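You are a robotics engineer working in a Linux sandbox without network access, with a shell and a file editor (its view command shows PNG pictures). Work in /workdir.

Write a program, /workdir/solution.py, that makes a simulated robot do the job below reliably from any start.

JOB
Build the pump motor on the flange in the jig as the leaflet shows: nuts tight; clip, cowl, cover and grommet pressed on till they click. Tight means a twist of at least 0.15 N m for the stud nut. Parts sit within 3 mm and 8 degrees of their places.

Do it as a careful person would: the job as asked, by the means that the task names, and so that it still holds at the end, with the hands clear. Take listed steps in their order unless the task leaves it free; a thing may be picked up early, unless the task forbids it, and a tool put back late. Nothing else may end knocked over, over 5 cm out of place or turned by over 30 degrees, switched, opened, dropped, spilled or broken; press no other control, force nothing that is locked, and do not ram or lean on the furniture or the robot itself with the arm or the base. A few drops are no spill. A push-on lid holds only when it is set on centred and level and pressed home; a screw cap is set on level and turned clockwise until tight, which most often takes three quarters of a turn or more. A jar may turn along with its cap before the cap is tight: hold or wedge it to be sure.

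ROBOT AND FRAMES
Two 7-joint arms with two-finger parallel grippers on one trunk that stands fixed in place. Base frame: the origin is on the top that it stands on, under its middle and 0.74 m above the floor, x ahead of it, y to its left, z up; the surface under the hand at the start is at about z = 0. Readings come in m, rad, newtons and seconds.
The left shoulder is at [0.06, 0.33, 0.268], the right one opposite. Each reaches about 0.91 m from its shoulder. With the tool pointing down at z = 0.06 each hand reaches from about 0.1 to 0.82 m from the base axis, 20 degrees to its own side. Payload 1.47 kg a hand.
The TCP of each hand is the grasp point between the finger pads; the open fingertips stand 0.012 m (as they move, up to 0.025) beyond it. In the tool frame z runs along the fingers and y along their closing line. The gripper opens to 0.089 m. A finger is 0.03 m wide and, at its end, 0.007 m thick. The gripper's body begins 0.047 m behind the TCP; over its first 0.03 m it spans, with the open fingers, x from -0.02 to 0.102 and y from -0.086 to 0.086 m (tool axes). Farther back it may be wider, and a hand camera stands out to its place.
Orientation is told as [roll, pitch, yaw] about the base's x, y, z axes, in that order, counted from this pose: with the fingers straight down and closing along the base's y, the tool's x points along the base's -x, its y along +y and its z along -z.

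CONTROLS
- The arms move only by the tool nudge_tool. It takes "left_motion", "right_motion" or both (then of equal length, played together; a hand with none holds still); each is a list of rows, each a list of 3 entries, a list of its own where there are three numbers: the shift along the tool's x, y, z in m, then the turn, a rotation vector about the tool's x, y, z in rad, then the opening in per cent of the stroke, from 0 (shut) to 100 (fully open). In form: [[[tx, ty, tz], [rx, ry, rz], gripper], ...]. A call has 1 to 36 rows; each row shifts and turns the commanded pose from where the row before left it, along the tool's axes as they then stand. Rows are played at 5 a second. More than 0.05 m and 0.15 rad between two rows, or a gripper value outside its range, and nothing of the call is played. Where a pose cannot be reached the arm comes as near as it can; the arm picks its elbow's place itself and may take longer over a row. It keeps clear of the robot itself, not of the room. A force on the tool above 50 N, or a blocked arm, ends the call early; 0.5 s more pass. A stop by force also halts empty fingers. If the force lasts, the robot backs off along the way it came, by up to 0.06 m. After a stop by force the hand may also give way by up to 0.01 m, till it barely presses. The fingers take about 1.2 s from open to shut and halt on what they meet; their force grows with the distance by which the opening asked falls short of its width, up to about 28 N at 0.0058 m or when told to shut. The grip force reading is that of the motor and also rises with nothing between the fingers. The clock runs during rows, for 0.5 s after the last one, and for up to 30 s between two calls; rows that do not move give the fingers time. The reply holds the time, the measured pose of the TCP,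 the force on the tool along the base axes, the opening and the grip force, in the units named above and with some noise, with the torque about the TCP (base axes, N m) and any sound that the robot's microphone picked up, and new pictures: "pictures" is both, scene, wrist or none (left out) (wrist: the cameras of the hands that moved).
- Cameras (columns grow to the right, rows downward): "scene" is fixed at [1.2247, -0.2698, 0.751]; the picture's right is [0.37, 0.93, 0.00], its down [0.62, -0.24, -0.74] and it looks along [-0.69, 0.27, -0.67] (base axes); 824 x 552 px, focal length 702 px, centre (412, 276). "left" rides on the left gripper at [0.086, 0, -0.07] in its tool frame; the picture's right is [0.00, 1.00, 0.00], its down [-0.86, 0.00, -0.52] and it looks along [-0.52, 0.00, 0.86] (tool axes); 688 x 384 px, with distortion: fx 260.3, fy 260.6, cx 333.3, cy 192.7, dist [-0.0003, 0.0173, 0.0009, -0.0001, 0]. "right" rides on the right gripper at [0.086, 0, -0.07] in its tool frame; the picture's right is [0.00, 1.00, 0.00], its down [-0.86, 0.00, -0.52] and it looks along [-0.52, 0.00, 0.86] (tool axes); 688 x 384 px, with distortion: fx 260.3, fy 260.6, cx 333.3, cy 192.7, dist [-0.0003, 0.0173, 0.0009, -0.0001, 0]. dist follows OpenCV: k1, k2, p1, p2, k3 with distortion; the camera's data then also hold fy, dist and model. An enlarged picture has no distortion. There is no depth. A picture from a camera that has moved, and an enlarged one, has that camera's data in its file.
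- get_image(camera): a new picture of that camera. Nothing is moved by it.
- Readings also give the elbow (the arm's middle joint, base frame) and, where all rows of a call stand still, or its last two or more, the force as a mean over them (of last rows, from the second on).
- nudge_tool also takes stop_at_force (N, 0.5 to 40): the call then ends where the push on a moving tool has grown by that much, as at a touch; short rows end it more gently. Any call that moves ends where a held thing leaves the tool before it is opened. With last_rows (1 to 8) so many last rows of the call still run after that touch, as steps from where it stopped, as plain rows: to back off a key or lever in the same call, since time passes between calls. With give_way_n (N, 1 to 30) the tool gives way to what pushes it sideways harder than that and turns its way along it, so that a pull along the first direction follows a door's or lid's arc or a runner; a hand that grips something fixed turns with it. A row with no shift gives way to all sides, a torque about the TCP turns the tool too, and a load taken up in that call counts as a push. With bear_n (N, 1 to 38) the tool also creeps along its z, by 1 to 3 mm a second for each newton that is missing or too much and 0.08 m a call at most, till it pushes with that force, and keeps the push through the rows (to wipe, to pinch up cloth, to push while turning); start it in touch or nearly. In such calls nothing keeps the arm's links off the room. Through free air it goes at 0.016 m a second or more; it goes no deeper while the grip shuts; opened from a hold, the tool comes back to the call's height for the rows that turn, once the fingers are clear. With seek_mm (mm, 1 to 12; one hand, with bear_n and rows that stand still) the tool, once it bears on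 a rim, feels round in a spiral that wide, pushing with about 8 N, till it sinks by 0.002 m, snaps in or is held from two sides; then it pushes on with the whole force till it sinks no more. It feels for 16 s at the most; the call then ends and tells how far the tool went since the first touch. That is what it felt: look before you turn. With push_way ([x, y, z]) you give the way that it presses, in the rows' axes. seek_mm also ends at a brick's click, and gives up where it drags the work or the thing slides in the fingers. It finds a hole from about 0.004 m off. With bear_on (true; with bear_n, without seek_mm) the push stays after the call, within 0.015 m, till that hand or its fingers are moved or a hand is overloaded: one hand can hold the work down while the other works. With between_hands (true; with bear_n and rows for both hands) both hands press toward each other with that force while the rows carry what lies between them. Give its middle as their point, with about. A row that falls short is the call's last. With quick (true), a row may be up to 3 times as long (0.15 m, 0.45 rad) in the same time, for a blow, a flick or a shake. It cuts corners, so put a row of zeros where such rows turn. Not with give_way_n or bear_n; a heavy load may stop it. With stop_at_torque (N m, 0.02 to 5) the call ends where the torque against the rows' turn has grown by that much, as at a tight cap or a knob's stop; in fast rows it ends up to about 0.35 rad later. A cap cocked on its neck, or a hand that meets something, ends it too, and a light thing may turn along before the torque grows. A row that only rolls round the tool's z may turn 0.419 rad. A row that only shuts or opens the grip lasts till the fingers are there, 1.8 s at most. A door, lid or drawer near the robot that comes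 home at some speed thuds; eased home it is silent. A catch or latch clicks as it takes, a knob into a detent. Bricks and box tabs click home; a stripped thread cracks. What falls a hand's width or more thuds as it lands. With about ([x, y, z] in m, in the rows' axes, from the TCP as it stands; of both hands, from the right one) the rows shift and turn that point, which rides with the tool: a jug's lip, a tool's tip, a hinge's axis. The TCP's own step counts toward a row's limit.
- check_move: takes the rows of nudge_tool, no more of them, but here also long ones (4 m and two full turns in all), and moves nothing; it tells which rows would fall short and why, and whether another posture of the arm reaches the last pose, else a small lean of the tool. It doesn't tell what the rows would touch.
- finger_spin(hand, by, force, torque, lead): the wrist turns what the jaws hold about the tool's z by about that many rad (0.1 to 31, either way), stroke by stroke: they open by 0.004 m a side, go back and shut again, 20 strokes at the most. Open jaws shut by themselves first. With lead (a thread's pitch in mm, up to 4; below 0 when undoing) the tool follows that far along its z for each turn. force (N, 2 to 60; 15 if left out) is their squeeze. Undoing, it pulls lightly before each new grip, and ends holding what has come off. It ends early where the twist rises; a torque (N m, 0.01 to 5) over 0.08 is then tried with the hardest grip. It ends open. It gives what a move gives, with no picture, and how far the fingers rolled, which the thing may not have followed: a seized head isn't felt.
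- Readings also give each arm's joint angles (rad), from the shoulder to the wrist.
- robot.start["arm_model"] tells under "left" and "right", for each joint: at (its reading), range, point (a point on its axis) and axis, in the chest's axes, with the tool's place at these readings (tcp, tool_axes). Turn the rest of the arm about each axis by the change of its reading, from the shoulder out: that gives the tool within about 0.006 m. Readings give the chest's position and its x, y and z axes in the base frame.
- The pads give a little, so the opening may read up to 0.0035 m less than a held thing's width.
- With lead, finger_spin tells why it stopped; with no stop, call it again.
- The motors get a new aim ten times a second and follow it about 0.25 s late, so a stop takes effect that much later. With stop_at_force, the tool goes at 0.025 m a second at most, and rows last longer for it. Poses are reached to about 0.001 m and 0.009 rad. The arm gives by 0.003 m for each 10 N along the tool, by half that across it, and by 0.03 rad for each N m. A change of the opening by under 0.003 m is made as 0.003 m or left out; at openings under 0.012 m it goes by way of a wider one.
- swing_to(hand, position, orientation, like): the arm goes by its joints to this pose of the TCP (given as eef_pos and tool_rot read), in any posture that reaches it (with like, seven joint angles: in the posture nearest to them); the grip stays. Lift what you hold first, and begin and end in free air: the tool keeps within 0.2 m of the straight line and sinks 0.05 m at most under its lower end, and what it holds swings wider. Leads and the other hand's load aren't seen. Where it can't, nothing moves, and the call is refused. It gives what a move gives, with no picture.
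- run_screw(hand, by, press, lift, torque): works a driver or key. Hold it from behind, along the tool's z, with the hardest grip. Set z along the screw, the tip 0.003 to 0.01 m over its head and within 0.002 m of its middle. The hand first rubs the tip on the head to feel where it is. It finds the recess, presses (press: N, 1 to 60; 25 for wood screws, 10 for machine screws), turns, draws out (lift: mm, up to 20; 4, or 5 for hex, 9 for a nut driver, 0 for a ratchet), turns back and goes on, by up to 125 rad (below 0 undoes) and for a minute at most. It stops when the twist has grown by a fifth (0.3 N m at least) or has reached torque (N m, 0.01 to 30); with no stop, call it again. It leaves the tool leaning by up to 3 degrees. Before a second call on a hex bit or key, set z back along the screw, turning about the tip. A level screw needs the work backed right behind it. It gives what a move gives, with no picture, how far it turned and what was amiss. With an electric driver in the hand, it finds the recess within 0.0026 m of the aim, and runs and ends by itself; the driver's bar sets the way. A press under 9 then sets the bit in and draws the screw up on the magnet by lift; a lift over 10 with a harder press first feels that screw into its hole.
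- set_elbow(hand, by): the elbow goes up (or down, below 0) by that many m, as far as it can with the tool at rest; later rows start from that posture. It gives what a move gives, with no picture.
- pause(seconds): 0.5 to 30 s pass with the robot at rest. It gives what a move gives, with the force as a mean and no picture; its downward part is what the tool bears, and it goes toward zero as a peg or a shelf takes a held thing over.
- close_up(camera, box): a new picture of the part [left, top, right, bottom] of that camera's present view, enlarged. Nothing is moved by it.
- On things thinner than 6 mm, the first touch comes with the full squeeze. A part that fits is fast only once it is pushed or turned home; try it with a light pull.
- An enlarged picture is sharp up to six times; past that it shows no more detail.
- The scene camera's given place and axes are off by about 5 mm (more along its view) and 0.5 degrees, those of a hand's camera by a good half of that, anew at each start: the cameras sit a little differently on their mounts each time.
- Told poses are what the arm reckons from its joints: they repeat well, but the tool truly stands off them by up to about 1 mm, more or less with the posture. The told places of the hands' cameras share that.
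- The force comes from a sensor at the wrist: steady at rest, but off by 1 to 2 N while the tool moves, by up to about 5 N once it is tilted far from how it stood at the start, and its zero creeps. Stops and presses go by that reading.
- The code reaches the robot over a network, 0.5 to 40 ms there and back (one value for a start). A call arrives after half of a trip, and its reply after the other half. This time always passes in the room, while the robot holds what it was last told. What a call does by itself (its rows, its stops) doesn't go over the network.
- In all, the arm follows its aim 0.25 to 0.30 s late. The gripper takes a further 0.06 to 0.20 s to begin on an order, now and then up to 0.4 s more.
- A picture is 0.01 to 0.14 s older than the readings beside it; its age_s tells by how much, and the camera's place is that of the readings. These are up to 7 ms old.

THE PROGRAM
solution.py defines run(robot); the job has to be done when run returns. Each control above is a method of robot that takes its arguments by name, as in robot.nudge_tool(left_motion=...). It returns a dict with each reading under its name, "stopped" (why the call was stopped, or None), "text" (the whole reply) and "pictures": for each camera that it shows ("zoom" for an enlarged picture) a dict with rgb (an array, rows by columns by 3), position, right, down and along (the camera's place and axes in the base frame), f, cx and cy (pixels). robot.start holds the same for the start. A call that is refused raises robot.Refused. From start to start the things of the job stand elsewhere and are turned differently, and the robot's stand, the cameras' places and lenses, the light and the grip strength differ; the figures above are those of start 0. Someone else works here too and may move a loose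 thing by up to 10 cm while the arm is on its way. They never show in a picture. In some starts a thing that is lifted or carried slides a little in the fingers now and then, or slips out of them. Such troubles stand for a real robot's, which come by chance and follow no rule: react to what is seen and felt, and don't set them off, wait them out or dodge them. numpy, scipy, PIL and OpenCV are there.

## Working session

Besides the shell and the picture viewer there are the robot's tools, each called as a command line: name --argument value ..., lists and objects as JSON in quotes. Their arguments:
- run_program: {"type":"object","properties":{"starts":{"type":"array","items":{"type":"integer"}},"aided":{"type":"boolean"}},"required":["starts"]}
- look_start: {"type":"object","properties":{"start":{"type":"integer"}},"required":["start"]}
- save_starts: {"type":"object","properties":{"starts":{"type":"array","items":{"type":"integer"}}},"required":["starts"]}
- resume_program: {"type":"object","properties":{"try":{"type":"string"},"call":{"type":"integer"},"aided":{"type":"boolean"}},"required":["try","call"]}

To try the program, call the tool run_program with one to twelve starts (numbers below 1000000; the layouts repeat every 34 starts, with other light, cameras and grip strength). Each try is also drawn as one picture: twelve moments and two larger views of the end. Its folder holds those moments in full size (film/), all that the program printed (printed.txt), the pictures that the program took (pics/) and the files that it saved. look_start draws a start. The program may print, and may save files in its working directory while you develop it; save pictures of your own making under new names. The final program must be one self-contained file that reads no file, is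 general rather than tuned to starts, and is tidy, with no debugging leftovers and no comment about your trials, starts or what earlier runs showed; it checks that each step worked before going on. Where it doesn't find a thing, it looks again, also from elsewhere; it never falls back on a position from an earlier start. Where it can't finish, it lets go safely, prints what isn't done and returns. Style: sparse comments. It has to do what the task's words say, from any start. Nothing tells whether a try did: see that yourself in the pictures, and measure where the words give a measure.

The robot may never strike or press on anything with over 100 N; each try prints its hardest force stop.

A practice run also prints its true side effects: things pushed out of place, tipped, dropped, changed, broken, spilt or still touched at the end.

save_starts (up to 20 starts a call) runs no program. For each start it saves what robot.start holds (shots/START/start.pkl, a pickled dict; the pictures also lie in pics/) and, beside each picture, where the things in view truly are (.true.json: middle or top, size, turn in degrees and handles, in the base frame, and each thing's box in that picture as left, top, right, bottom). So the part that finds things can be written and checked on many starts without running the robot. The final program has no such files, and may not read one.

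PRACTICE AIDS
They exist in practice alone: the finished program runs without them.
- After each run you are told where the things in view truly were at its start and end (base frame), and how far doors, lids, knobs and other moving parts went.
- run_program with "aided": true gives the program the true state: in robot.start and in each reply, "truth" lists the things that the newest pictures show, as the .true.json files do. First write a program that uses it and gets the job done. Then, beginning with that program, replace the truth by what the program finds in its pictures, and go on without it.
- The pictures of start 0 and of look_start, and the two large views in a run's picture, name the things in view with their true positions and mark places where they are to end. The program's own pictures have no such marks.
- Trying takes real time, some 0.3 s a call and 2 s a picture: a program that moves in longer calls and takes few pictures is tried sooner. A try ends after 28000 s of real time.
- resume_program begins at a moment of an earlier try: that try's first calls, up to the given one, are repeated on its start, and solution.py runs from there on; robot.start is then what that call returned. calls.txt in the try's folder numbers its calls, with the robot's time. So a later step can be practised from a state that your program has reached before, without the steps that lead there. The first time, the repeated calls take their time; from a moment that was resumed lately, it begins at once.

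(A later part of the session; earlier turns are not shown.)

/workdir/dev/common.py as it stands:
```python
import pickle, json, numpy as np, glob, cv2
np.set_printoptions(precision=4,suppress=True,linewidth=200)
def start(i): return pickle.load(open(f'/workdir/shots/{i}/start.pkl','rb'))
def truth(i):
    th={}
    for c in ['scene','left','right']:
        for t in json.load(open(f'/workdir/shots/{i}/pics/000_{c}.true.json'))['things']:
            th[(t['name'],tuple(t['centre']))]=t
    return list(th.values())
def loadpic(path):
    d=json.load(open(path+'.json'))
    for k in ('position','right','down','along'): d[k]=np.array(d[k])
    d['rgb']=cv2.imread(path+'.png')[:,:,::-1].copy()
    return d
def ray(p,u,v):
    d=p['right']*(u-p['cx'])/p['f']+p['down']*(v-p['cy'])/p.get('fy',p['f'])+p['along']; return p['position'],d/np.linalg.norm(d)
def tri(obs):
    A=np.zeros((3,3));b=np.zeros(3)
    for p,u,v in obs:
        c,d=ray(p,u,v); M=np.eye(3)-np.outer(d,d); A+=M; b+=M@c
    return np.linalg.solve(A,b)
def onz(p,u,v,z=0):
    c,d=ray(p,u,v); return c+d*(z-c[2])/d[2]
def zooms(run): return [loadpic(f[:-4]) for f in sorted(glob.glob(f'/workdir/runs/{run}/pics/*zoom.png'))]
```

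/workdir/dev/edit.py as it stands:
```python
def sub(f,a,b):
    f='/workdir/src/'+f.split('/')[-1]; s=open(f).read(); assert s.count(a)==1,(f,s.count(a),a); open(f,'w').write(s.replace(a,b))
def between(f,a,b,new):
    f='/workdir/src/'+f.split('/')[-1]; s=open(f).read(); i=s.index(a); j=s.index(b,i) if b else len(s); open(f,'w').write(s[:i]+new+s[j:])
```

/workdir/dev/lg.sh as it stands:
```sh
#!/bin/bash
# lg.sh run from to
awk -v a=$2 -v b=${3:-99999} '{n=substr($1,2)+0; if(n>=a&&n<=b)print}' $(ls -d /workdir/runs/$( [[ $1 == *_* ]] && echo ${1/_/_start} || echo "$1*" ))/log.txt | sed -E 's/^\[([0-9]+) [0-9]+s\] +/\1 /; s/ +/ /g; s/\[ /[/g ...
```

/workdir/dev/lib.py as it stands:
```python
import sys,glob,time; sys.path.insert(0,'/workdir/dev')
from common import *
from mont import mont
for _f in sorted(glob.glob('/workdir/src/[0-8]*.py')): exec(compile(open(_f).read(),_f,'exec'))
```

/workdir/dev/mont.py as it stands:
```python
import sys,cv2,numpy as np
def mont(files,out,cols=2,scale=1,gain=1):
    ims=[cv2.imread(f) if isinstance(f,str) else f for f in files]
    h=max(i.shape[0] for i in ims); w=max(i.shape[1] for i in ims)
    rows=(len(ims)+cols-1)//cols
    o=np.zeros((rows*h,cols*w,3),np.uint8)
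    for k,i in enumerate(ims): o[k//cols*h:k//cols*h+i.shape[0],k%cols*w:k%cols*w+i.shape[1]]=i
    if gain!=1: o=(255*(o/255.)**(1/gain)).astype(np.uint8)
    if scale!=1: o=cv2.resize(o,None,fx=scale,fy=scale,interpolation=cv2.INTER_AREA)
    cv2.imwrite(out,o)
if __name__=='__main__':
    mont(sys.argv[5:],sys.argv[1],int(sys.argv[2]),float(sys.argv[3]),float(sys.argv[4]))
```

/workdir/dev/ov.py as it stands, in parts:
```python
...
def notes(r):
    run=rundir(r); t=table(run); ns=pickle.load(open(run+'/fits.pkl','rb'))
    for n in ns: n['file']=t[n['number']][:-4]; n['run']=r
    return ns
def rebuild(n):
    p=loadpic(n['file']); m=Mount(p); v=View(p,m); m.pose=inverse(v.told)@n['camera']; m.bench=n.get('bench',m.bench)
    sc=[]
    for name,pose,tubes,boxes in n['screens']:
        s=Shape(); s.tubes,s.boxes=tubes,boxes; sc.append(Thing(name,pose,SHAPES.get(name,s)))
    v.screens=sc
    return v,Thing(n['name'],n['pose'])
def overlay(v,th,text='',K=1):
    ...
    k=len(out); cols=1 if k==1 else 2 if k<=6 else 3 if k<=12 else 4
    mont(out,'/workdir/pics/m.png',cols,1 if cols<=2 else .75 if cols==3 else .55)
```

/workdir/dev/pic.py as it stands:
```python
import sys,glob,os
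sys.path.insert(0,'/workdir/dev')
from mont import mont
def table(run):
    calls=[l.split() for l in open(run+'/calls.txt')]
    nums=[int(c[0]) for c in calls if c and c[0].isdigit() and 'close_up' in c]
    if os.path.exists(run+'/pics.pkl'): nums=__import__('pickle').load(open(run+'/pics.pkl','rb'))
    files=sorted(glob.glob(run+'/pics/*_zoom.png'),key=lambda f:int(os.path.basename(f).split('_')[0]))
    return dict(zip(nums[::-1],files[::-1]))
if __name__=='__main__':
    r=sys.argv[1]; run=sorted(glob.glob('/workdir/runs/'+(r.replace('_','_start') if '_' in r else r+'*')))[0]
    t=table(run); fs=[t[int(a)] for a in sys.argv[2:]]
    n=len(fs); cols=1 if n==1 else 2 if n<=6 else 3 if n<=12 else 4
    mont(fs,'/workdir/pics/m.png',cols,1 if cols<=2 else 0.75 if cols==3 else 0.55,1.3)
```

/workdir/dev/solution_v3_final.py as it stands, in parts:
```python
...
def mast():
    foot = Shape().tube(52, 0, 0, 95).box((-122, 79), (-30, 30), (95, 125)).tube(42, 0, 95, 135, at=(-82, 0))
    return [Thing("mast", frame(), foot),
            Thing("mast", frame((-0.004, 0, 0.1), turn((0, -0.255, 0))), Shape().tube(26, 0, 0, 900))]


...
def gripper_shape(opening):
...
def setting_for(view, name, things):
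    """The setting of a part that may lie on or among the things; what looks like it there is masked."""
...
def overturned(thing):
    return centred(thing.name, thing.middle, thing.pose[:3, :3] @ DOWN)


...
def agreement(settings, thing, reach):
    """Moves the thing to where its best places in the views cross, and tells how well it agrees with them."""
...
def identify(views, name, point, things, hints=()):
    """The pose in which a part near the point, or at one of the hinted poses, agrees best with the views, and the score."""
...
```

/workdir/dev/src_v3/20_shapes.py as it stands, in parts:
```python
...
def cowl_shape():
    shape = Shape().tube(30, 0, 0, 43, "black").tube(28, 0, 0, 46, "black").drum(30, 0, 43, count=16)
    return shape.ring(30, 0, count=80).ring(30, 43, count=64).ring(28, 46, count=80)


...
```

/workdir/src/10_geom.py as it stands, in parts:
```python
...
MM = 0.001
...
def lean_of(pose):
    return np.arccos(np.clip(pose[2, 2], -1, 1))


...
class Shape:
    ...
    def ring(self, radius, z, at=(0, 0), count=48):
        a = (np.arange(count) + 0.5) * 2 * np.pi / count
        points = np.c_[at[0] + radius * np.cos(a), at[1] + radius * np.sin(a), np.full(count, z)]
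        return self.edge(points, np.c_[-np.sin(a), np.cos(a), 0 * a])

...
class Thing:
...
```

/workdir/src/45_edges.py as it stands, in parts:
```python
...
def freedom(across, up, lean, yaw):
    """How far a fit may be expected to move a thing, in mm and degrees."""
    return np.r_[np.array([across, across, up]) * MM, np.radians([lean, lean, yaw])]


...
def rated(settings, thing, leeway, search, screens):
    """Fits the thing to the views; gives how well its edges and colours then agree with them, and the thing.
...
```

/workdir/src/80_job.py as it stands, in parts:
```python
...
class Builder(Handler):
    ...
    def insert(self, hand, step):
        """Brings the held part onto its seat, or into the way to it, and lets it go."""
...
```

```bash
cd /workdir/dev; cat > t21.py <<'E'
import sys; sys.path.insert(0,'/workdir/dev')
from ov import *
import lib,os
lib._out[0]=open(os.devnull,'w')
k=0
for f in sorted(glob.glob('/workdir/runs/0[3-5]*/fits.pkl'))[::-1]:
    r=f.split('/')[-2].replace('start','')
    try: ns=[n for n in notes(r) if n['tag']=='examine' and 'things' in n]
    except Exception as e: continue
    groups={}
    for n in ns: groups.setdefault((n['support'],tuple(n['point'])),[]).append(n)
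    for g in groups.values():
        n=g[-1]; old=Thing(n['name'],n['pose'])
        if old.bottom<0.004 or n['support']<0.25: continue
        k+=1
        if k%2!=int(sys.argv[1]): continue
        views=[]
        for m in g:
            v,_=rebuild(m); v.screens=[*mast(),Thing('gripper',m['tool'][0],gripper_shape(m['tool'][1]))]; views.append(v)
        s,p=identify(views,n['name'],n['point'],[Thing(*t) for t in n['things']],n['hints'])
        print(r,n['number'],n['name'],'old %.2f lean %.0f'%(n['support'],np.degrees(lean_of(old.pose))),(old.middle/MM).round(1),'new %.2f lean %.0f'%(s,np.degrees(lean_of(p.pose))),(p.middle/MM).round(1),flush=True)
E
(OMP_NUM_THREADS=1 timeout 560 python3 t21.py 0 > /tmp/a.txt 2>&1 &  OMP_NUM_THREADS=1 timeout 560 python3 t21.py 1 > /tmp/b.txt 2>&1; wait); cat /tmp/a.txt /tmp/b.txt
```

```text
050_102 825 cover old 0.60 lean 178 [497.   -5.4  95.6] new 0.49 lean 2 [497.2  -5.6 102.6]
045_74 521 seal old 0.56 lean 1 [499.5  50.1 123.9] new 0.57 lean 1 [499.5  50.1 123.9]
045_70 152 stator old 0.57 lean 0 [ 380.8 -150.4   72.4] new 0.57 lean 0 [ 380.8 -150.4   72.4]
043_41 445 bearing old 0.64 lean 16 [501.3  49.4 143.2] new 0.64 lean 16 [501.3  49.4 143.2]
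042_36 517 seal old 0.59 lean 0 [ 378.2 -115.7   45.8] new 0.60 lean 0 [ 378.3 -115.7   45.8]
042_36 572 seal old 0.62 lean 1 [ 377.6 -115.5   46.4] new 0.60 lean 0 [ 377.7 -115.6   47.7]
042_36 626 seal old 0.58 lean 0 [ 378.3 -117.6   45.9] new 0.58 lean 0 [ 378.3 -117.6   45.9]
041_36 513 seal old 0.60 lean 1 [ 380.3 -113.3   46.7] new 0.60 lean 1 [ 380.3 -113.3   46.7]
041_36 548 seal old 0.63 lean 0 [ 380.  -113.1   46.5] new 0.63 lean 0 [ 380.  -113.2   46.5]
041_36 586 seal old 0.61 lean 0 [ 380.3 -113.6   46.6] new 0.61 lean 0 [ 380.3 -113.6   46.6]
041_36 623 seal old 0.64 lean 0 [ 380.1 -113.5   46.9] new 0.64 lean 0 [ 380.1 -113.5   46.9]
041_36 662 seal old 0.59 lean 1 [ 380.1 -113.1   46.4] new 0.59 lean 1 [ 380.1 -113.1   46.4]
041_36 699 seal old 0.51 lean 1 [ 380.1 -113.2   45.6] new 0.50 lean 1 [ 380.1 -113.2   45.7]
041_36 735 seal old 0.51 lean 2 [ 379.9 -113.4   46.7] new 0.50 lean 2 [ 379.9 -113.4   46.7]
041_36 775 seal old 0.59 lean 0 [ 380.1 -113.5   47.1] new 0.59 lean 1 [ 379.9 -113.4   46.1]
041_36 811 seal old 0.57 lean 0 [ 380.1 -113.    46.6] new 0.59 lean 0 [ 380.1 -113.    46.6]
041_36 847 seal old 0.65 lean 0 [ 379.9 -113.4   46. ] new 0.65 lean 0 [ 379.9 -113.4   46. ]
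039_52 443 nut old 0.79 lean 0 [452.9  49.  120.5] new 0.79 lean 0 [452.9  49.  120.5]
039_43 830 cover old 0.61 lean 179 [499.3  -4.6  94.1] new 0.52 lean 1 [499.3  -5.  100.3]
039_41 266 rotor old 0.36 lean 88 [498.9  56.  108.4] new 0.35 lean 88 [499.   56.  108.4]
039_40 537 fan old 0.51 lean 1 [501.4  50.9 130.1] new 0.51 lean 1 [501.4  50.9 130.1]
039_40 721 cowl old 0.56 lean 180 [500.9  50.4 129.5] new 0.56 lean 180 [500.9  50.4 129.5]
039_40 1093 cover old 0.53 lean 155 [500.1  -7.4  96.7] new 0.46 lean 26 [499.9 -10.4 102.8]
039_40 1231 grommet old 0.64 lean 1 [499.6  -4.7 116.1] new 0.64 lean 1 [499.6  -4.7 116.1]
050_102 709 cover old 0.52 lean 175 [499.8  -5.1  95.8] new 0.51 lean 3 [500.1  -5.5 102.3]
049_31 512 seal old 0.59 lean 1 [499.4  49.7 126.2] new 0.60 lean 1 [499.4  49.8 126.2]
045_73 203 stator old 0.62 lean 0 [500.2 -31.7  72.1] new 0.62 lean 0 [500.2 -31.7  72.1]
045_70 507 seal old 0.63 lean 1 [ 399.4 -149.4  123.6] new 0.64 lean 0 [ 399.3 -149.4  123.6]
042_36 486 seal old 0.62 lean 0 [ 379.4 -113.1   46.2] new 0.62 lean 0 [ 379.4 -113.1   46.2]
042_36 545 seal old 0.63 lean 1 [ 377.9 -115.7   46.9] new 0.62 lean 1 [ 377.9 -115.7   46.9]
042_36 603 seal old 0.55 lean 1 [ 378.3 -117.9   45.8] new 0.56 lean 1 [ 378.3 -117.9   45.8]
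041_36 486 seal old 0.56 lean 2 [ 379.3 -112.8   46.2] new 0.55 lean 2 [ 379.3 -112.8   46.2]
041_36 533 seal old 0.61 lean 1 [ 380.5 -113.3   46.4] new 0.61 lean 1 [ 380.5 -113.3   46.4]
041_36 566 seal old 0.65 lean 0 [ 380.2 -113.3   46.1] new 0.64 lean 0 [ 380.2 -113.3   46.1]
041_36 604 seal old 0.57 lean 1 [ 380.4 -113.6   46.4] new 0.56 lean 1 [ 380.4 -113.6   46.4]
041_36 643 seal old 0.61 lean 0 [ 380.2 -113.1   46.8] new 0.62 lean 0 [ 380.2 -113.1   46.8]
041_36 681 seal old 0.60 lean 1 [ 380.2 -113.3   46.4] new 0.60 lean 1 [ 380.2 -113.3   46.4]
041_36 717 seal old 0.56 lean 0 [ 379.6 -113.4   46.9] new 0.57 lean 1 [ 379.6 -113.6   46.9]
041_36 755 seal old 0.60 lean 0 [ 379.9 -113.2   46.3] new 0.61 lean 0 [ 379.9 -113.2   46.3]
041_36 793 seal old 0.63 lean 0 [ 380.1 -113.3   46.3] new 0.63 lean 0 [ 380.1 -113.3   46.3]
041_36 829 seal old 0.66 lean 1 [ 380.  -113.4   46.5] new 0.66 lean 0 [ 380.  -113.3   46.5]
039_52 327 shield old 0.54 lean 2 [499.5  61.8 107. ] new 0.54 lean 2 [499.5  61.8 107. ]
039_43 744 capacitor old 0.62 lean 0 [495.    7.  109.1] new 0.62 lean 1 [495.1   7.  109.1]
039_43 952 grommet old 0.65 lean 143 [500.1  -4.5 119.8] new 0.67 lean 143 [500.1  -4.5 119.8]
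039_41 465 bearing old 0.69 lean 17 [500.4  49.8 143.9] new 0.69 lean 17 [500.4  49.8 143.9]
039_40 583 clip old 0.63 lean 180 [463.5  -0.4  48.3] new 0.63 lean 180 [463.5  -0.5  48.3]
039_40 981 capacitor old 0.66 lean 38 [495.5  -3.9 102.6] new 0.67 lean 38 [495.5  -3.9 102.6]
039_40 1107 cover old 0.54 lean 155 [499.7  -7.6  96.4] new 0.49 lean 25 [499.7 -10.7 102.3]
039_38 94 bearing old 0.50 lean 0 [388.9 -95.1  51.3] new 0.50 lean 0 [388.9 -95.1  51.3]
039_38 219 rotor old 0.43 lean 21 [394.8 -98.7 112.7] new 0.42 lean 21 [394.8 -98.8 112.7]
039_38 426 spacer old 0.75 lean 7 [ 454.2 -124.    47.4] new 0.75 lean 8 [ 454.2 -123.9   47.4]
```

```bash
cd /workdir/dev; W=140 ./lg.sh 039_40 690 900 | grep -v " [lr] t \|confirm\|held\|slide" | cut -c1-140 | head -40; cat > t22.py <<'E'
import sys; sys.path.insert(0,'/workdir/dev')
from ov import *
import lib,os
lib._out[0]=open(os.devnull,'w'); out=[]
for f in sorted(glob.glob('/workdir/runs/0[3-5]*/fits.pkl'))[::-1]:
    r=f.split('/')[-2].replace('start','')
    try: ns=[n for n in notes(r) if n['tag']=='examine' and 'things' in n and n['name']=='cowl']
    except Exception as e: continue
    groups={}
    for n in ns: groups.setdefault((n['support'],tuple(n['point'])),[]).append(n)
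    for g in groups.values():
        n=g[-1]; old=Thing(n['name'],n['pose'])
        if n['support']<0.25: continue
        views=[]
        for m in g:
            v,_=rebuild(m); v.screens=[*mast(),Thing('gripper',m['tool'][0],gripper_shape(m['tool'][1]))]; views.append(v)
        things=[Thing(*t) for t in n['things']]; st=[setting_for(v,'cowl',things) for v in views]
        a=rated(st,old,freedom(3,3,6,6),.004,things); b=rated(st,agreement(st,overturned(old),.25*old.size)[1],freedom(3,3,6,6),.004,things)
        print(r,n['number'],*['%.2f lean %.0f bottom %.1f |'%(s,np.degrees(lean_of(p.pose)),p.bottom/MM) for s,p in (a,b)],flush=True)
        out.append(overlay(views[0],a[1],r+' %d'%n['number']))
        if old.bottom>.01: out+=[overlay(v,b[1],'other') for v in views]
mont(out,'/workdir/pics/m.png',3,.7)
E
python3 t22.py
```

```text
695 take cowl right tilt 0.0 60 14.59 0.04
708 insert cowl camera -75.13 merit 6.5
710 DROP cowl 0
714 TROUBLE the cowl slipped out of the right hand
721 examine cowl [500.45 51.21 141.43] score 0.56 [500.93 50.37 129.5] lean 179.96 bottom 106.48
721 shift cowl right tilt 44.97 60 23.0
736 set down cowl [479.11 -156.65 39.21] lean 77.35 
744 hunt cowl [(0.84, 488, -175, 22), (0.45, 331, -397, 22)]
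751 examine cowl [488.2 -175.14 22.13] score 0.73 [489.65 -174.25 30.09] lean 90.06 bottom 0.07
751 shift cowl right tilt 37.56 60 23.0
764 set down cowl [503.98 -206.26 28.48] lean 0.0 
773 take cowl right tilt 0.0 60 14.87 0.04
786 insert cowl camera 149.99 merit 6.46
789 jig 0.67 [0.06 -0.33 1.04] -0.41
792 lowered 0 [0.27 -0.37 108.54] release 108
804 pressed cowl 107.91 -> 106.31 of 108 force 30.0 ['snap']
805 STATE 14 call 805 t 1493.7
806 take connector right tilt 14.9 14 9.6 0.04
821 insert connector camera -89.58 merit 1.36
824 DROP connector 26
828 TROUBLE the connector slipped out of the right hand
837 examine connector [512.32 -3.97 92.59] score 0.02 [516.24 -17.01 65.94] lean 43.03 bottom 44.71
838 hunt connector [(0.85, 521, -132, 4)]
844 examine connector [520.8 -132.21 4.1] score 0.63 [523.37 -129.93 7.52] lean 90.06 bottom 0.95
844 shift connector right tilt 7.44 20 18.77
857 set down connector [505.01 -141.14 31.17] lean 77.35 
865 hunt connector [(0.84, 512, -129, 0)]
874 examine connector [511.56 -129.14 0.29] score 0.54 [510.85 -130.94 7.68] lean 89.63 bottom 1.05
874 shift connector right tilt 14.63 20 18.77
887 set down connector [507.76 -164.37 29.2] lean 11.46 
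895 take connector right tilt 0.0 14 10.7 0.04
050_115 581 0.33 lean 1 bottom 0.1 | 0.29 lean 178 bottom -2.7 |
050_114 662 0.65 lean 0 bottom 0.0 | 0.55 lean 180 bottom -3.0 |
039_40 721 0.56 lean 180 bottom 106.5 | 0.55 lean 0 bottom 109.5 |
039_40 751 0.63 lean 91 bottom -0.4 | 0.41 lean 89 bottom -0.1 |
035_18 609 0.66 lean 0 bottom 0.3 | 0.25 lean 180 bottom -3.5 |
```

View /workdir/pics/m.png

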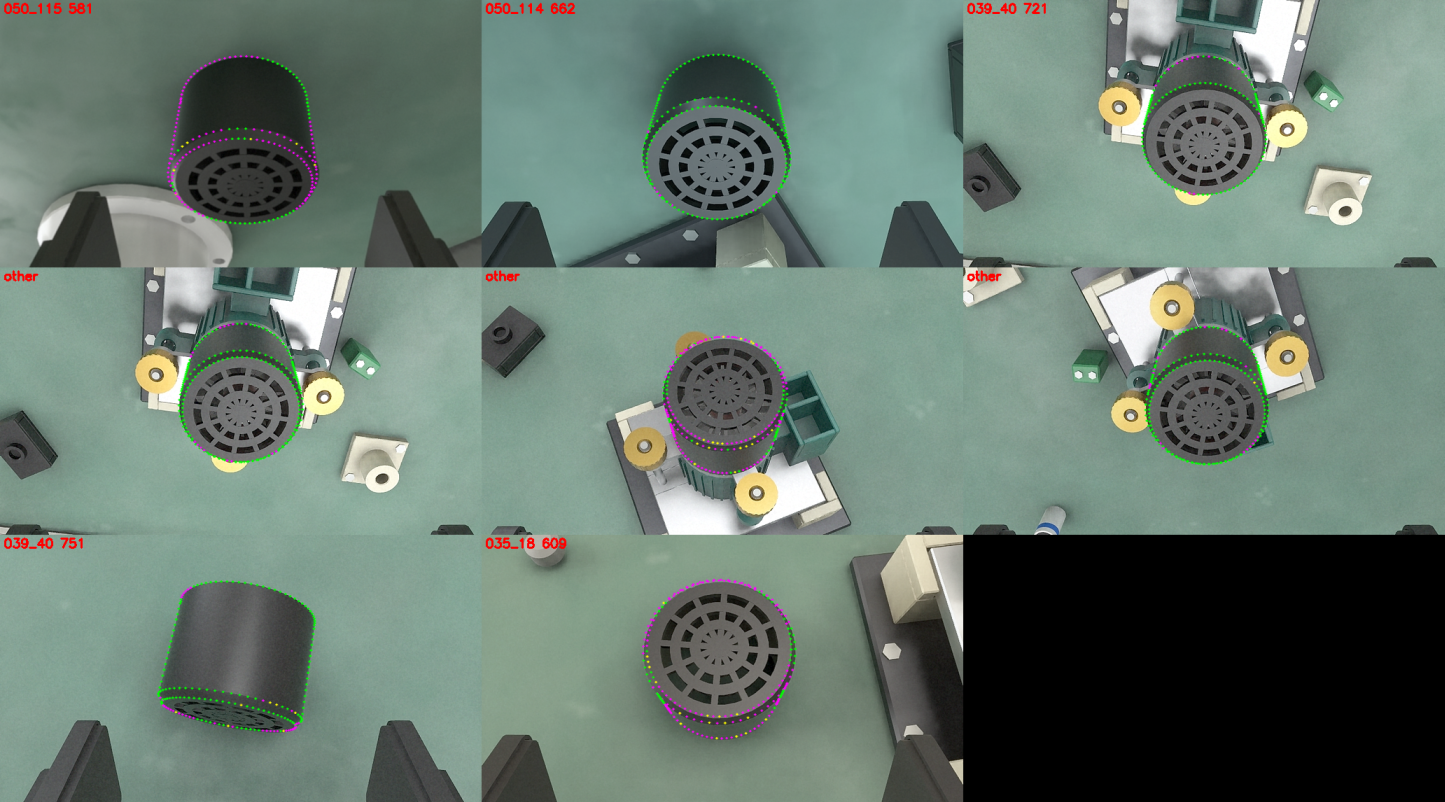

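```bash
cd /workdir/dev; python3 - <<'E'
import sys; sys.path.insert(0,'/workdir/dev')
from edit import sub
sub('20_shapes.py',"return shape.ring(30, 0, count=80).ring(30, 43, count=64)","return shape.ring(30, 0, count=80).ring(27.6, 0, count=64).ring(30, 43, count=64)")
E
python3 t22.py; python3 - <<'E'
import sys; sys.path.insert(0,'/workdir/dev')
from ov import *
out=[]
for n in notes('039_40'):
    if 744<n['number']<752:
        v,th=rebuild(n); out.append(overlay(v,th,'%s %d %s %.2f'%(n['tag'],n['number'],n['name'],n['support']),1.3))
mont(out,'/workdir/pics/m.png',2,.9)
E
```

```text
050_115 581 0.33 lean 1 bottom 0.1 | 0.23 lean 178 bottom -2.8 |
050_114 662 0.65 lean 0 bottom 0.0 | 0.16 lean 180 bottom -3.0 |
039_40 721 0.40 lean 180 bottom 106.5 | 0.55 lean 0 bottom 109.5 |
039_40 751 0.58 lean 91 bottom -0.6 | 0.44 lean 90 bottom -0.1 |
035_18 609 0.66 lean 0 bottom 0.3 | 0.20 lean 180 bottom -3.5 |
```

View /workdir/pics/m.png

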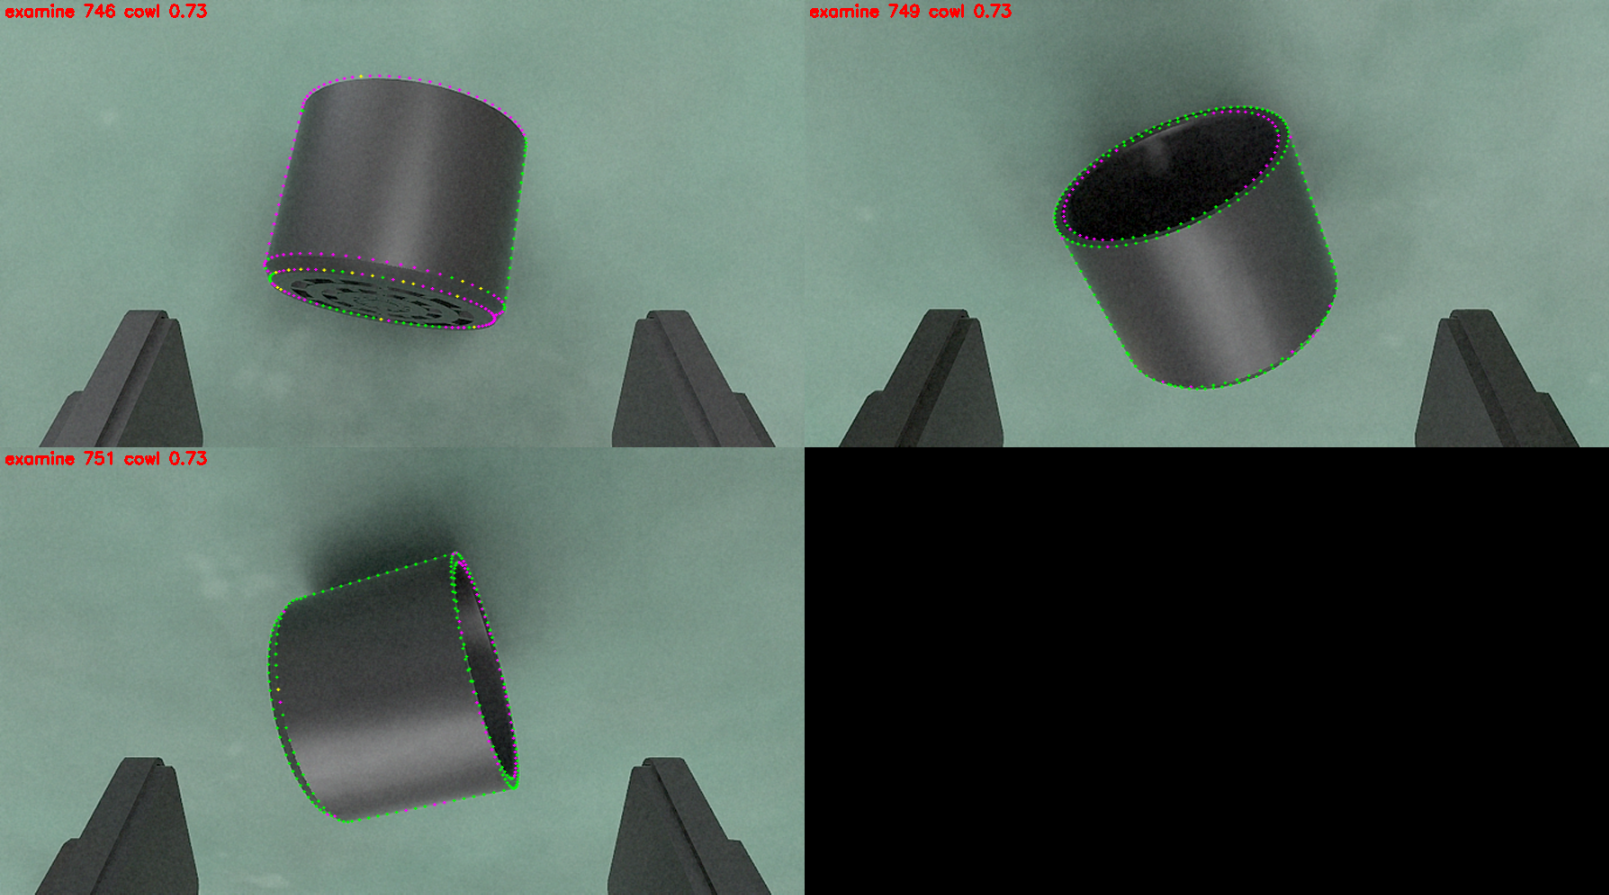

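```bash
cd /workdir && ls && ls dev && wc -l src/*.py && grep -n "27.6" src/*.py && cat dev/t22.py
```

```text
dev
pics
runs
shots
solution.py
src
start0
build.sh
col.py
common.py
d7.py
edit.py
exp_base.py
exp_box.py
exp_col.py
exp_drop.py
exp_fall.py
exp_head.py
exp_lost.py
exp_wall.py
f1.py
f2.py
f3.py
f4.py
f5.py
f6.py
fake.py
g1.py
g2.py
g3.py
g4.py
h1.py
h2.py
h3.py
lg.sh
lib.py
mon.sh
mont.py
ov.py
ov2.py
p1.json
p2.json
pic.py
resume.pkl
room.pkl
s1.py
s2.py
s3.py
s4.py
s5.py
s6.py
s7.py
s8.py
s9.py
shapefit.py
solution_v3_final.py
src_v1
src_v2
src_v3
t1.py
t10.py
t11.py
t12.py
t13.py
t14.py
t15.py
t16.py
t17.py
t18.py
t19.py
t2.py
t20.py
t21.py
t22.py
t3.py
t4.py
t5.py
t6.py
t7.py
t8.py
t9.py
undef.py
x.sh
    18 src/05_dev.py
   242 src/10_geom.py
   157 src/20_shapes.py
   136 src/30_arm.py
   299 src/40_views.py
   113 src/45_edges.py
   107 src/47_lying.py
   287 src/50_hand.py
   320 src/60_cell.py
   220 src/70_grips.py
   546 src/80_job.py
    25 src/90_run.py
  2470 total
src/20_shapes.py:82:    return shape.ring(30, 0, count=80).ring(27.6, 0, count=64).ring(30, 43, count=64).ring(28, 46, count=80)
import sys; sys.path.insert(0,'/workdir/dev')
from ov import *
import lib,os
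lib._out[0]=open(os.devnull,'w'); out=[]
for f in sorted(glob.glob('/workdir/runs/0[3-5]*/fits.pkl'))[::-1]:
    r=f.split('/')[-2].replace('start','')
    try: ns=[n for n in notes(r) if n['tag']=='examine' and 'things' in n and n['name']=='cowl']
    except Exception as e: continue
    groups={}
    for n in ns: groups.setdefault((n['support'],tuple(n['point'])),[]).append(n)
    for g in groups.values():
        n=g[-1]; old=Thing(n['name'],n['pose'])
        if n['support']<0.25: continue
        views=[]
        for m in g:
            v,_=rebuild(m); v.screens=[*mast(),Thing('gripper',m['tool'][0],gripper_shape(m['tool'][1]))]; views.append(v)
        things=[Thing(*t) for t in n['things']]; st=[setting_for(v,'cowl',things) for v in views]
        a=rated(st,old,freedom(3,3,6,6),.004,things); b=rated(st,agreement(st,overturned(old),.25*old.size)[1],freedom(3,3,6,6),.004,things)
        print(r,n['number'],*['%.2f lean %.0f bottom %.1f |'%(s,np.degrees(lean_of(p.pose)),p.bottom/MM) for s,p in (a,b)],flush=True)
        out.append(overlay(views[0],a[1],r+' %d'%n['number']))
        if old.bottom>.01: out+=[overlay(v,b[1],'other') for v in views]
mont(out,'/workdir/pics/m.png',3,.7)
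```

```bash
cd /workdir && cat dev/build.sh && cat src/20_shapes.py
```

```text
#!/bin/bash
cd /workdir
python3 - "$1" <<'P'
import glob,sys
final=sys.argv[1]=='final'
parts=[open(f).read().strip('\n') for f in sorted(glob.glob('src/*.py'))]
if final: parts=['\n'.join(l for l in p.split('\n') if not l.endswith('# DEV')) for p in parts]
open('solution.py','w').write('\n\n\n'.join(p for p in parts if p.strip())+'\n')
P
python3 -m py_compile solution.py && rm -rf __pycache__ && wc -l solution.py
# ---------------------------------------------------------------- the things, each on its own foot

FLANGE = 42
STUDS = ((46, 0), (-46, 0), (0, 46))
BOX_Y = -54.8


def ring_shape(outer, mouth, low, high, colour):
    shape = Shape().tube(outer, mouth - 0.8, low, high, colour).drum(outer, low, high)
    return shape.ring(outer, high).ring(mouth, high, count=32).ring(outer, low)


def nut_shape():
    shape = ring_shape(11.1, 4.13, 3.8, 14, "brass").tube(7, 3.3, 0, 4, "brass")
    return shape.ring(7.06, 0, count=32).ring(4.2, 0, count=24)


def jig_shape():
    shape = Shape().box((-75, 75), (-75, 75), (0, 6), "plate").rectangle((-75, 75), (-75, 75), 0)
    shape.box((-55, 55), (-55, 55), (34, FLANGE), "steel").rectangle((-55, 55), (-55, 55), FLANGE - 0.2, 24)
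    shape.tube(26.5, 23.4, FLANGE, 46, "steel").tube(16.9, 13.4, FLANGE, 46, "steel")
    for a in (-1, 1):
        for b in (-1, 1):
            shape.box((a * 34, a * 63), (b * 34, b * 63), (6, 41), "beige")
            shape.line((a * 63.1, b * 35, 40.8), (a * 63.1, b * 62, 40.8), 6)
            shape.line((a * 35, b * 63.1, 40.8), (a * 62, b * 63.1, 40.8), 6)
    for at in STUDS:
        shape.tube(3, 0, FLANGE, 123.4, None, at).drum(2.8, 50, 104, at, 12).ring(2, 123.4, at, 12)
    return shape


def bearing_shape():
    shape = Shape().tube(13, 10.7, 0, 8, "steel").tube(10.7, 7.25, 0, 8, "orange").tube(7.25, 5, 0, 8, "steel")
    shape.tube(12, 6, 0, 7.5).drum(13, 0.7, 7.3)
    return shape.ring(10.71, 8).ring(7.26, 8).ring(12.5, 8).ring(5.83, 8, count=32).ring(13, 0.4, count=32)


def stator_shape():
    shape = Shape().tube(30, 27, 0, 59.2, "teal").tube(30, 28, 0, 60, "teal").tube(31, 27, 3, 56, "teal")
    shape.ring(30.05, 60, count=80).ring(27, 59.1, count=80).ring(30.05, 0).ring(27, 0.9).tube(27, 17, 10, 48, "black")
    shape.tube(25.4, 19.3, 48, 51.4, "copper").tube(23.5, 21, 48, 54, "copper").ring(21, 54, count=32).ring(23.5, 54)
    shape.box((-11, 11), (-42, -29), (4, 38), "teal").box((-20, 20), (-66, -44), (0, 20))
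    for x in ((-22.6, -19.7), (1.4, 4.4), (19.7, 22.6)):
        shape.box(x, (-68, -41.6), (0, 48), "teal")
    for y in ((-68, -65.3), (-44.2, -41.6)):
        shape.box((-22.6, 22.6), y, (0, 48), "teal")
    shape.rectangle((-22.6, 22.6), (-68, -41.5), 47.8).rectangle((-22.6, 22.6), (-68, -41.6), 0, 8)
    shape.rectangle((-19.7, 1.4), (-65.3, -44.15), 47.9, 8).rectangle((4.4, 19.7), (-65.3, -44.15), 47.9, 8)
    for a in (-1, 1):
        at = (a * 46, 0)
        shape.tube(9, 3.6, 24, 34, "teal", at).box((a * 29, a * 41), (-7, 7), (23.7, 34.3), "teal")
        shape.ring(9, 33.9, at, 24).ring(9, 24.1, at, 16).ring(4.67, 33.9, at, 24)
    return shape


def rotor_shape():
    shape = Shape().tube(4.8, 0, 0, 132, "steel").tube(16, 0, 42, 76, "ribbed").tube(14.8, 0, 76, 78.2, "steel")
    shape.tube(7, 0, 37, 81, "steel").drum(4.78, 2, 36).drum(4.78, 84, 130, count=14).drum(16.2, 42, 76, count=12)
    shape.ring(7, 37, count=24).ring(4.8, 1, count=24)
    return shape.ring(16, 42).ring(15, 78.2).ring(7, 81, count=24).ring(3.8, 132, count=24).ring(4.8, 131, count=24)


def shield_shape():
    shape = Shape().tube(26, 5.7, 6, 20, "steel").tube(27.2, 5.7, 6, 18, "steel").tube(30, 5.7, 6, 12, "steel")
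    shape.tube(17, 13.4, 0, 6, "steel").ring(17, 0).ring(14.5, 0).tube(25.6, 23.5, 3, 6, "steel").ring(25.6, 3).ring(23.5, 3)
    shape.ring(30.05, 12, count=64).ring(26.03, 20, count=80).ring(5.68, 20, count=32).ring(27.25, 18)
    shape.box((29, 41), (-7, 7), (6, 12), "steel").box((-41, -29), (-7, 7), (6, 12), "steel")
    shape.box((-7, 7), (29, 41), (6, 12), "steel")
    for at in STUDS:
        shape.tube(9, 3.6, 6, 12, "steel", at).ring(9.03, 12, at, 32).ring(4.6, 12, at, 24).ring(9.03, 6.2, at, 16)
        shape.ring(4.76, 6, at, 24)
    return shape


def fan_shape():
    shape = Shape().tube(24.5, 5, 0, 2, "white").tube(9, 5, 0, 12, "white").tube(24, 5, 0, 11, "white")
    return shape.ring(9.05, 12, count=64).ring(6.1, 12).ring(24.5, 2, count=80).ring(24.5, 0, count=80).ring(6, 0)


def cowl_shape():
    shape = Shape().tube(30, 0, 0, 43, "black").tube(28, 0, 0, 46, "black").drum(30, 0, 43, count=16)
    return shape.ring(30, 0, count=80).ring(27.6, 0, count=64).ring(30, 43, count=64).ring(28, 46, count=80)


def capacitor_shape():
    shape = Shape().tube(10, 0, 0, 37, "white").tube(10.25, 0, 25.8, 31.9, "blue").tube(8.5, 0, 0, 37.4, "black")
    shape.drum(10.1, 2, 36).ring(8.57, 37.3).ring(10.2, 36.9).ring(10.1, 1.2)
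    return shape.ring(10.25, 25.8).ring(10.25, 31.9)


def connector_shape():
    shape = Shape().box((-6.5, 6.5), (-9.5, 9.5), (0.3, 35.7), "green")
    shape.rectangle((-7, 7), (-10, 10), 1.1, 10).rectangle((-7, 7), (-10, 10), 34.9, 8).rectangle((-5.9, 5.9), (-8.9, 8.9), 36, 8)
    for a in (-1, 1):
        corners = [(3 * np.cos(b), a * 4.95 + 3 * np.sin(b), 37.55) for b in ALL_ROUND[::4]]
        for i in range(6):
            shape.line(corners[i - 1], corners[i], 3)
        for x, y in ((7, 8.9), (5.9, 10), (7, -8.9), (5.9, -10)):
            shape.line((a * x, y, 1), (a * x, y, 35), 8)
        shape.tube(2.6, 0, 35, 37.55, "steel", (0, a * 4.95))
    return shape


def cover_shape():
    shape = Shape().box((-25.6, 25.6), (-16.5, 16.5), (0, 19), "black").tube(8.4, 4.9, 19, 25, "black")
    shape.rectangle((-25.4, 25.4), (-16.2, 16.2), 18.9, 20).rectangle((-25.6, 25.6), (-16.6, 16.6), 0, 20)
    for a in (-1, 1):
        shape.line((a * 25.6, -16.5, 0), (a * 25.6, -16.5, 19), 5).line((a * 25.6, 16.5, 0), (a * 25.6, 16.5, 19), 5)
    return shape.ring(8.4, 24.8, count=32).ring(5.7, 24.8, count=32)


def cap_shape(radius, low, shoulder, crown, high, colour):
    shape = Shape().tube(radius, 0, low, shoulder, colour).tube(crown, 0, low, high, colour)
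    return shape.drum(radius, low, shoulder).ring(radius, shoulder).ring(crown, high).ring(radius, low)


def holder_shape(plate, thick, radius, bore, high):
    x, y = (-plate[0] / 2, plate[0] / 2), (-plate[1] / 2, plate[1] / 2)
    shape = Shape().box(x, y, (0, thick), "beige").tube(radius, bore, 0, high, "beige")
    return shape.rectangle(x, y, thick).ring(radius, high).ring(bore, high, count=24)


SHAPES = {
    "jig": jig_shape(),
    "stator": stator_shape(),
    "cowl": cowl_shape(),
    "shield": shield_shape(),
    "rotor": rotor_shape(),
    "stand": holder_shape((48, 48), 7, 14, 5.4, 34),
    "fan": fan_shape(),
    "cover": cover_shape(),
    "socket": holder_shape((44, 32), 2, 9, 4.5, 8.2),
    "capacitor": capacitor_shape(),
    "connector": connector_shape(),
    "bearing": bearing_shape(),
    "nut": nut_shape(),
    "clip": cap_shape(9, 0, 11, 8.1, 12, "red").ring(5.95, 0, count=32),
    "seal": ring_shape(10, 5.85, 0, 8, "black"),
    "spacer": ring_shape(9, 5.9, 0, 8, "brass"),
    "grommet": cap_shape(9, 5, 13, 6.1, 16.2, "grey").tube(4.6, 0, 0, 6, "grey").ring(3.8, 0, count=24).drum(4.6, 1, 5, count=4),
}
COUNTS = dict.fromkeys(SHAPES, 1) | {"bearing": 2, "nut": 3}
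EITHER_WAY_UP = ("bearing", "spacer", "seal")
PERIODS = {"jig": np.pi / 2, "stator": 2 * np.pi, "shield": 2 * np.pi,
           "stand": np.pi / 2, "socket": np.pi, "cover": np.pi, "connector": np.pi}


def mast():
    foot = Shape().tube(52, 0, 0, 95).box((-122, 79), (-30, 30), (95, 125)).tube(42, 0, 95, 135, at=(-82, 0))
    return [Thing("mast", frame(), foot),
            Thing("mast", frame((-0.004, 0, 0.1), turn((0, -0.255, 0))), Shape().tube(26, 0, 0, 900))]


def leaflet(pose):
    sheet, foot = Shape().box((-222, 222), (-2, 8), (0, 305)), Shape().box((-222, 222), (0, 190), (0, 4))
    return [Thing("leaflet", pose @ frame(axes=turn((-0.51, 0, 0))), sheet),
            Thing("leaflet", pose, foot.box((-200, 200), (100, 190), (0, 160)))]
```

```bash
cd /workdir && for r in 27.6 28.0 28.3 28.6; do sed -i -E "s/(ring\(30, 0, count=80\)\.ring\()[0-9.]+/\1$r/" src/20_shapes.py; dev/build.sh >/dev/null; echo == $r; timeout 250 python3 dev/t22.py 2>&1 | grep -E "039_40|050_10[2-6]"; done
```

```text
== 27.6
039_40 721 0.40 lean 180 bottom 106.5 | 0.55 lean 0 bottom 109.5 |
039_40 751 0.58 lean 91 bottom -0.6 | 0.44 lean 90 bottom -0.1 |
== 28.0
039_40 721 0.40 lean 180 bottom 106.4 | 0.55 lean 0 bottom 109.5 |
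039_40 751 0.59 lean 90 bottom -0.6 | 0.33 lean 89 bottom -2.1 |
== 28.3
039_40 721 0.39 lean 180 bottom 106.5 | 0.55 lean 0 bottom 109.5 |
039_40 751 0.72 lean 90 bottom 0.0 | 0.39 lean 92 bottom -0.7 |
== 28.6
039_40 721 0.41 lean 180 bottom 106.5 | 0.55 lean 0 bottom 109.5 |
039_40 751 0.59 lean 91 bottom -0.5 | 0.45 lean 90 bottom -0.1 |
```

```bash
cd /workdir && for r in 28.2 28.4 28.3; do sed -i -E "s/(ring\(30, 0, count=80\)\.ring\()[0-9.]+/\1$r/" src/20_shapes.py; dev/build.sh >/dev/null; echo == $r; timeout 250 python3 dev/t22.py 2>&1 | tee /tmp/t22_$r.txt | grep -E "039_40"; done; cat /tmp/t22_28.3.txt
```

```text
== 28.2
039_40 721 0.40 lean 180 bottom 106.5 | 0.55 lean 0 bottom 109.5 |
039_40 751 0.72 lean 90 bottom 0.1 | 0.38 lean 90 bottom -0.3 |
== 28.4
039_40 721 0.40 lean 180 bottom 106.6 | 0.55 lean 0 bottom 109.5 |
039_40 751 0.59 lean 91 bottom -0.5 | 0.44 lean 90 bottom -0.1 |
== 28.3
039_40 721 0.39 lean 180 bottom 106.5 | 0.55 lean 0 bottom 109.5 |
039_40 751 0.72 lean 90 bottom 0.0 | 0.39 lean 92 bottom -0.7 |
050_115 581 0.33 lean 1 bottom 0.1 | 0.32 lean 178 bottom -2.7 |
050_114 662 0.65 lean 0 bottom 0.0 | 0.40 lean 180 bottom -3.0 |
039_40 721 0.39 lean 180 bottom 106.5 | 0.55 lean 0 bottom 109.5 |
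039_40 751 0.72 lean 90 bottom 0.0 | 0.39 lean 92 bottom -0.7 |
035_18 609 0.66 lean 0 bottom 0.3 | 0.44 lean 180 bottom -2.5 |
```

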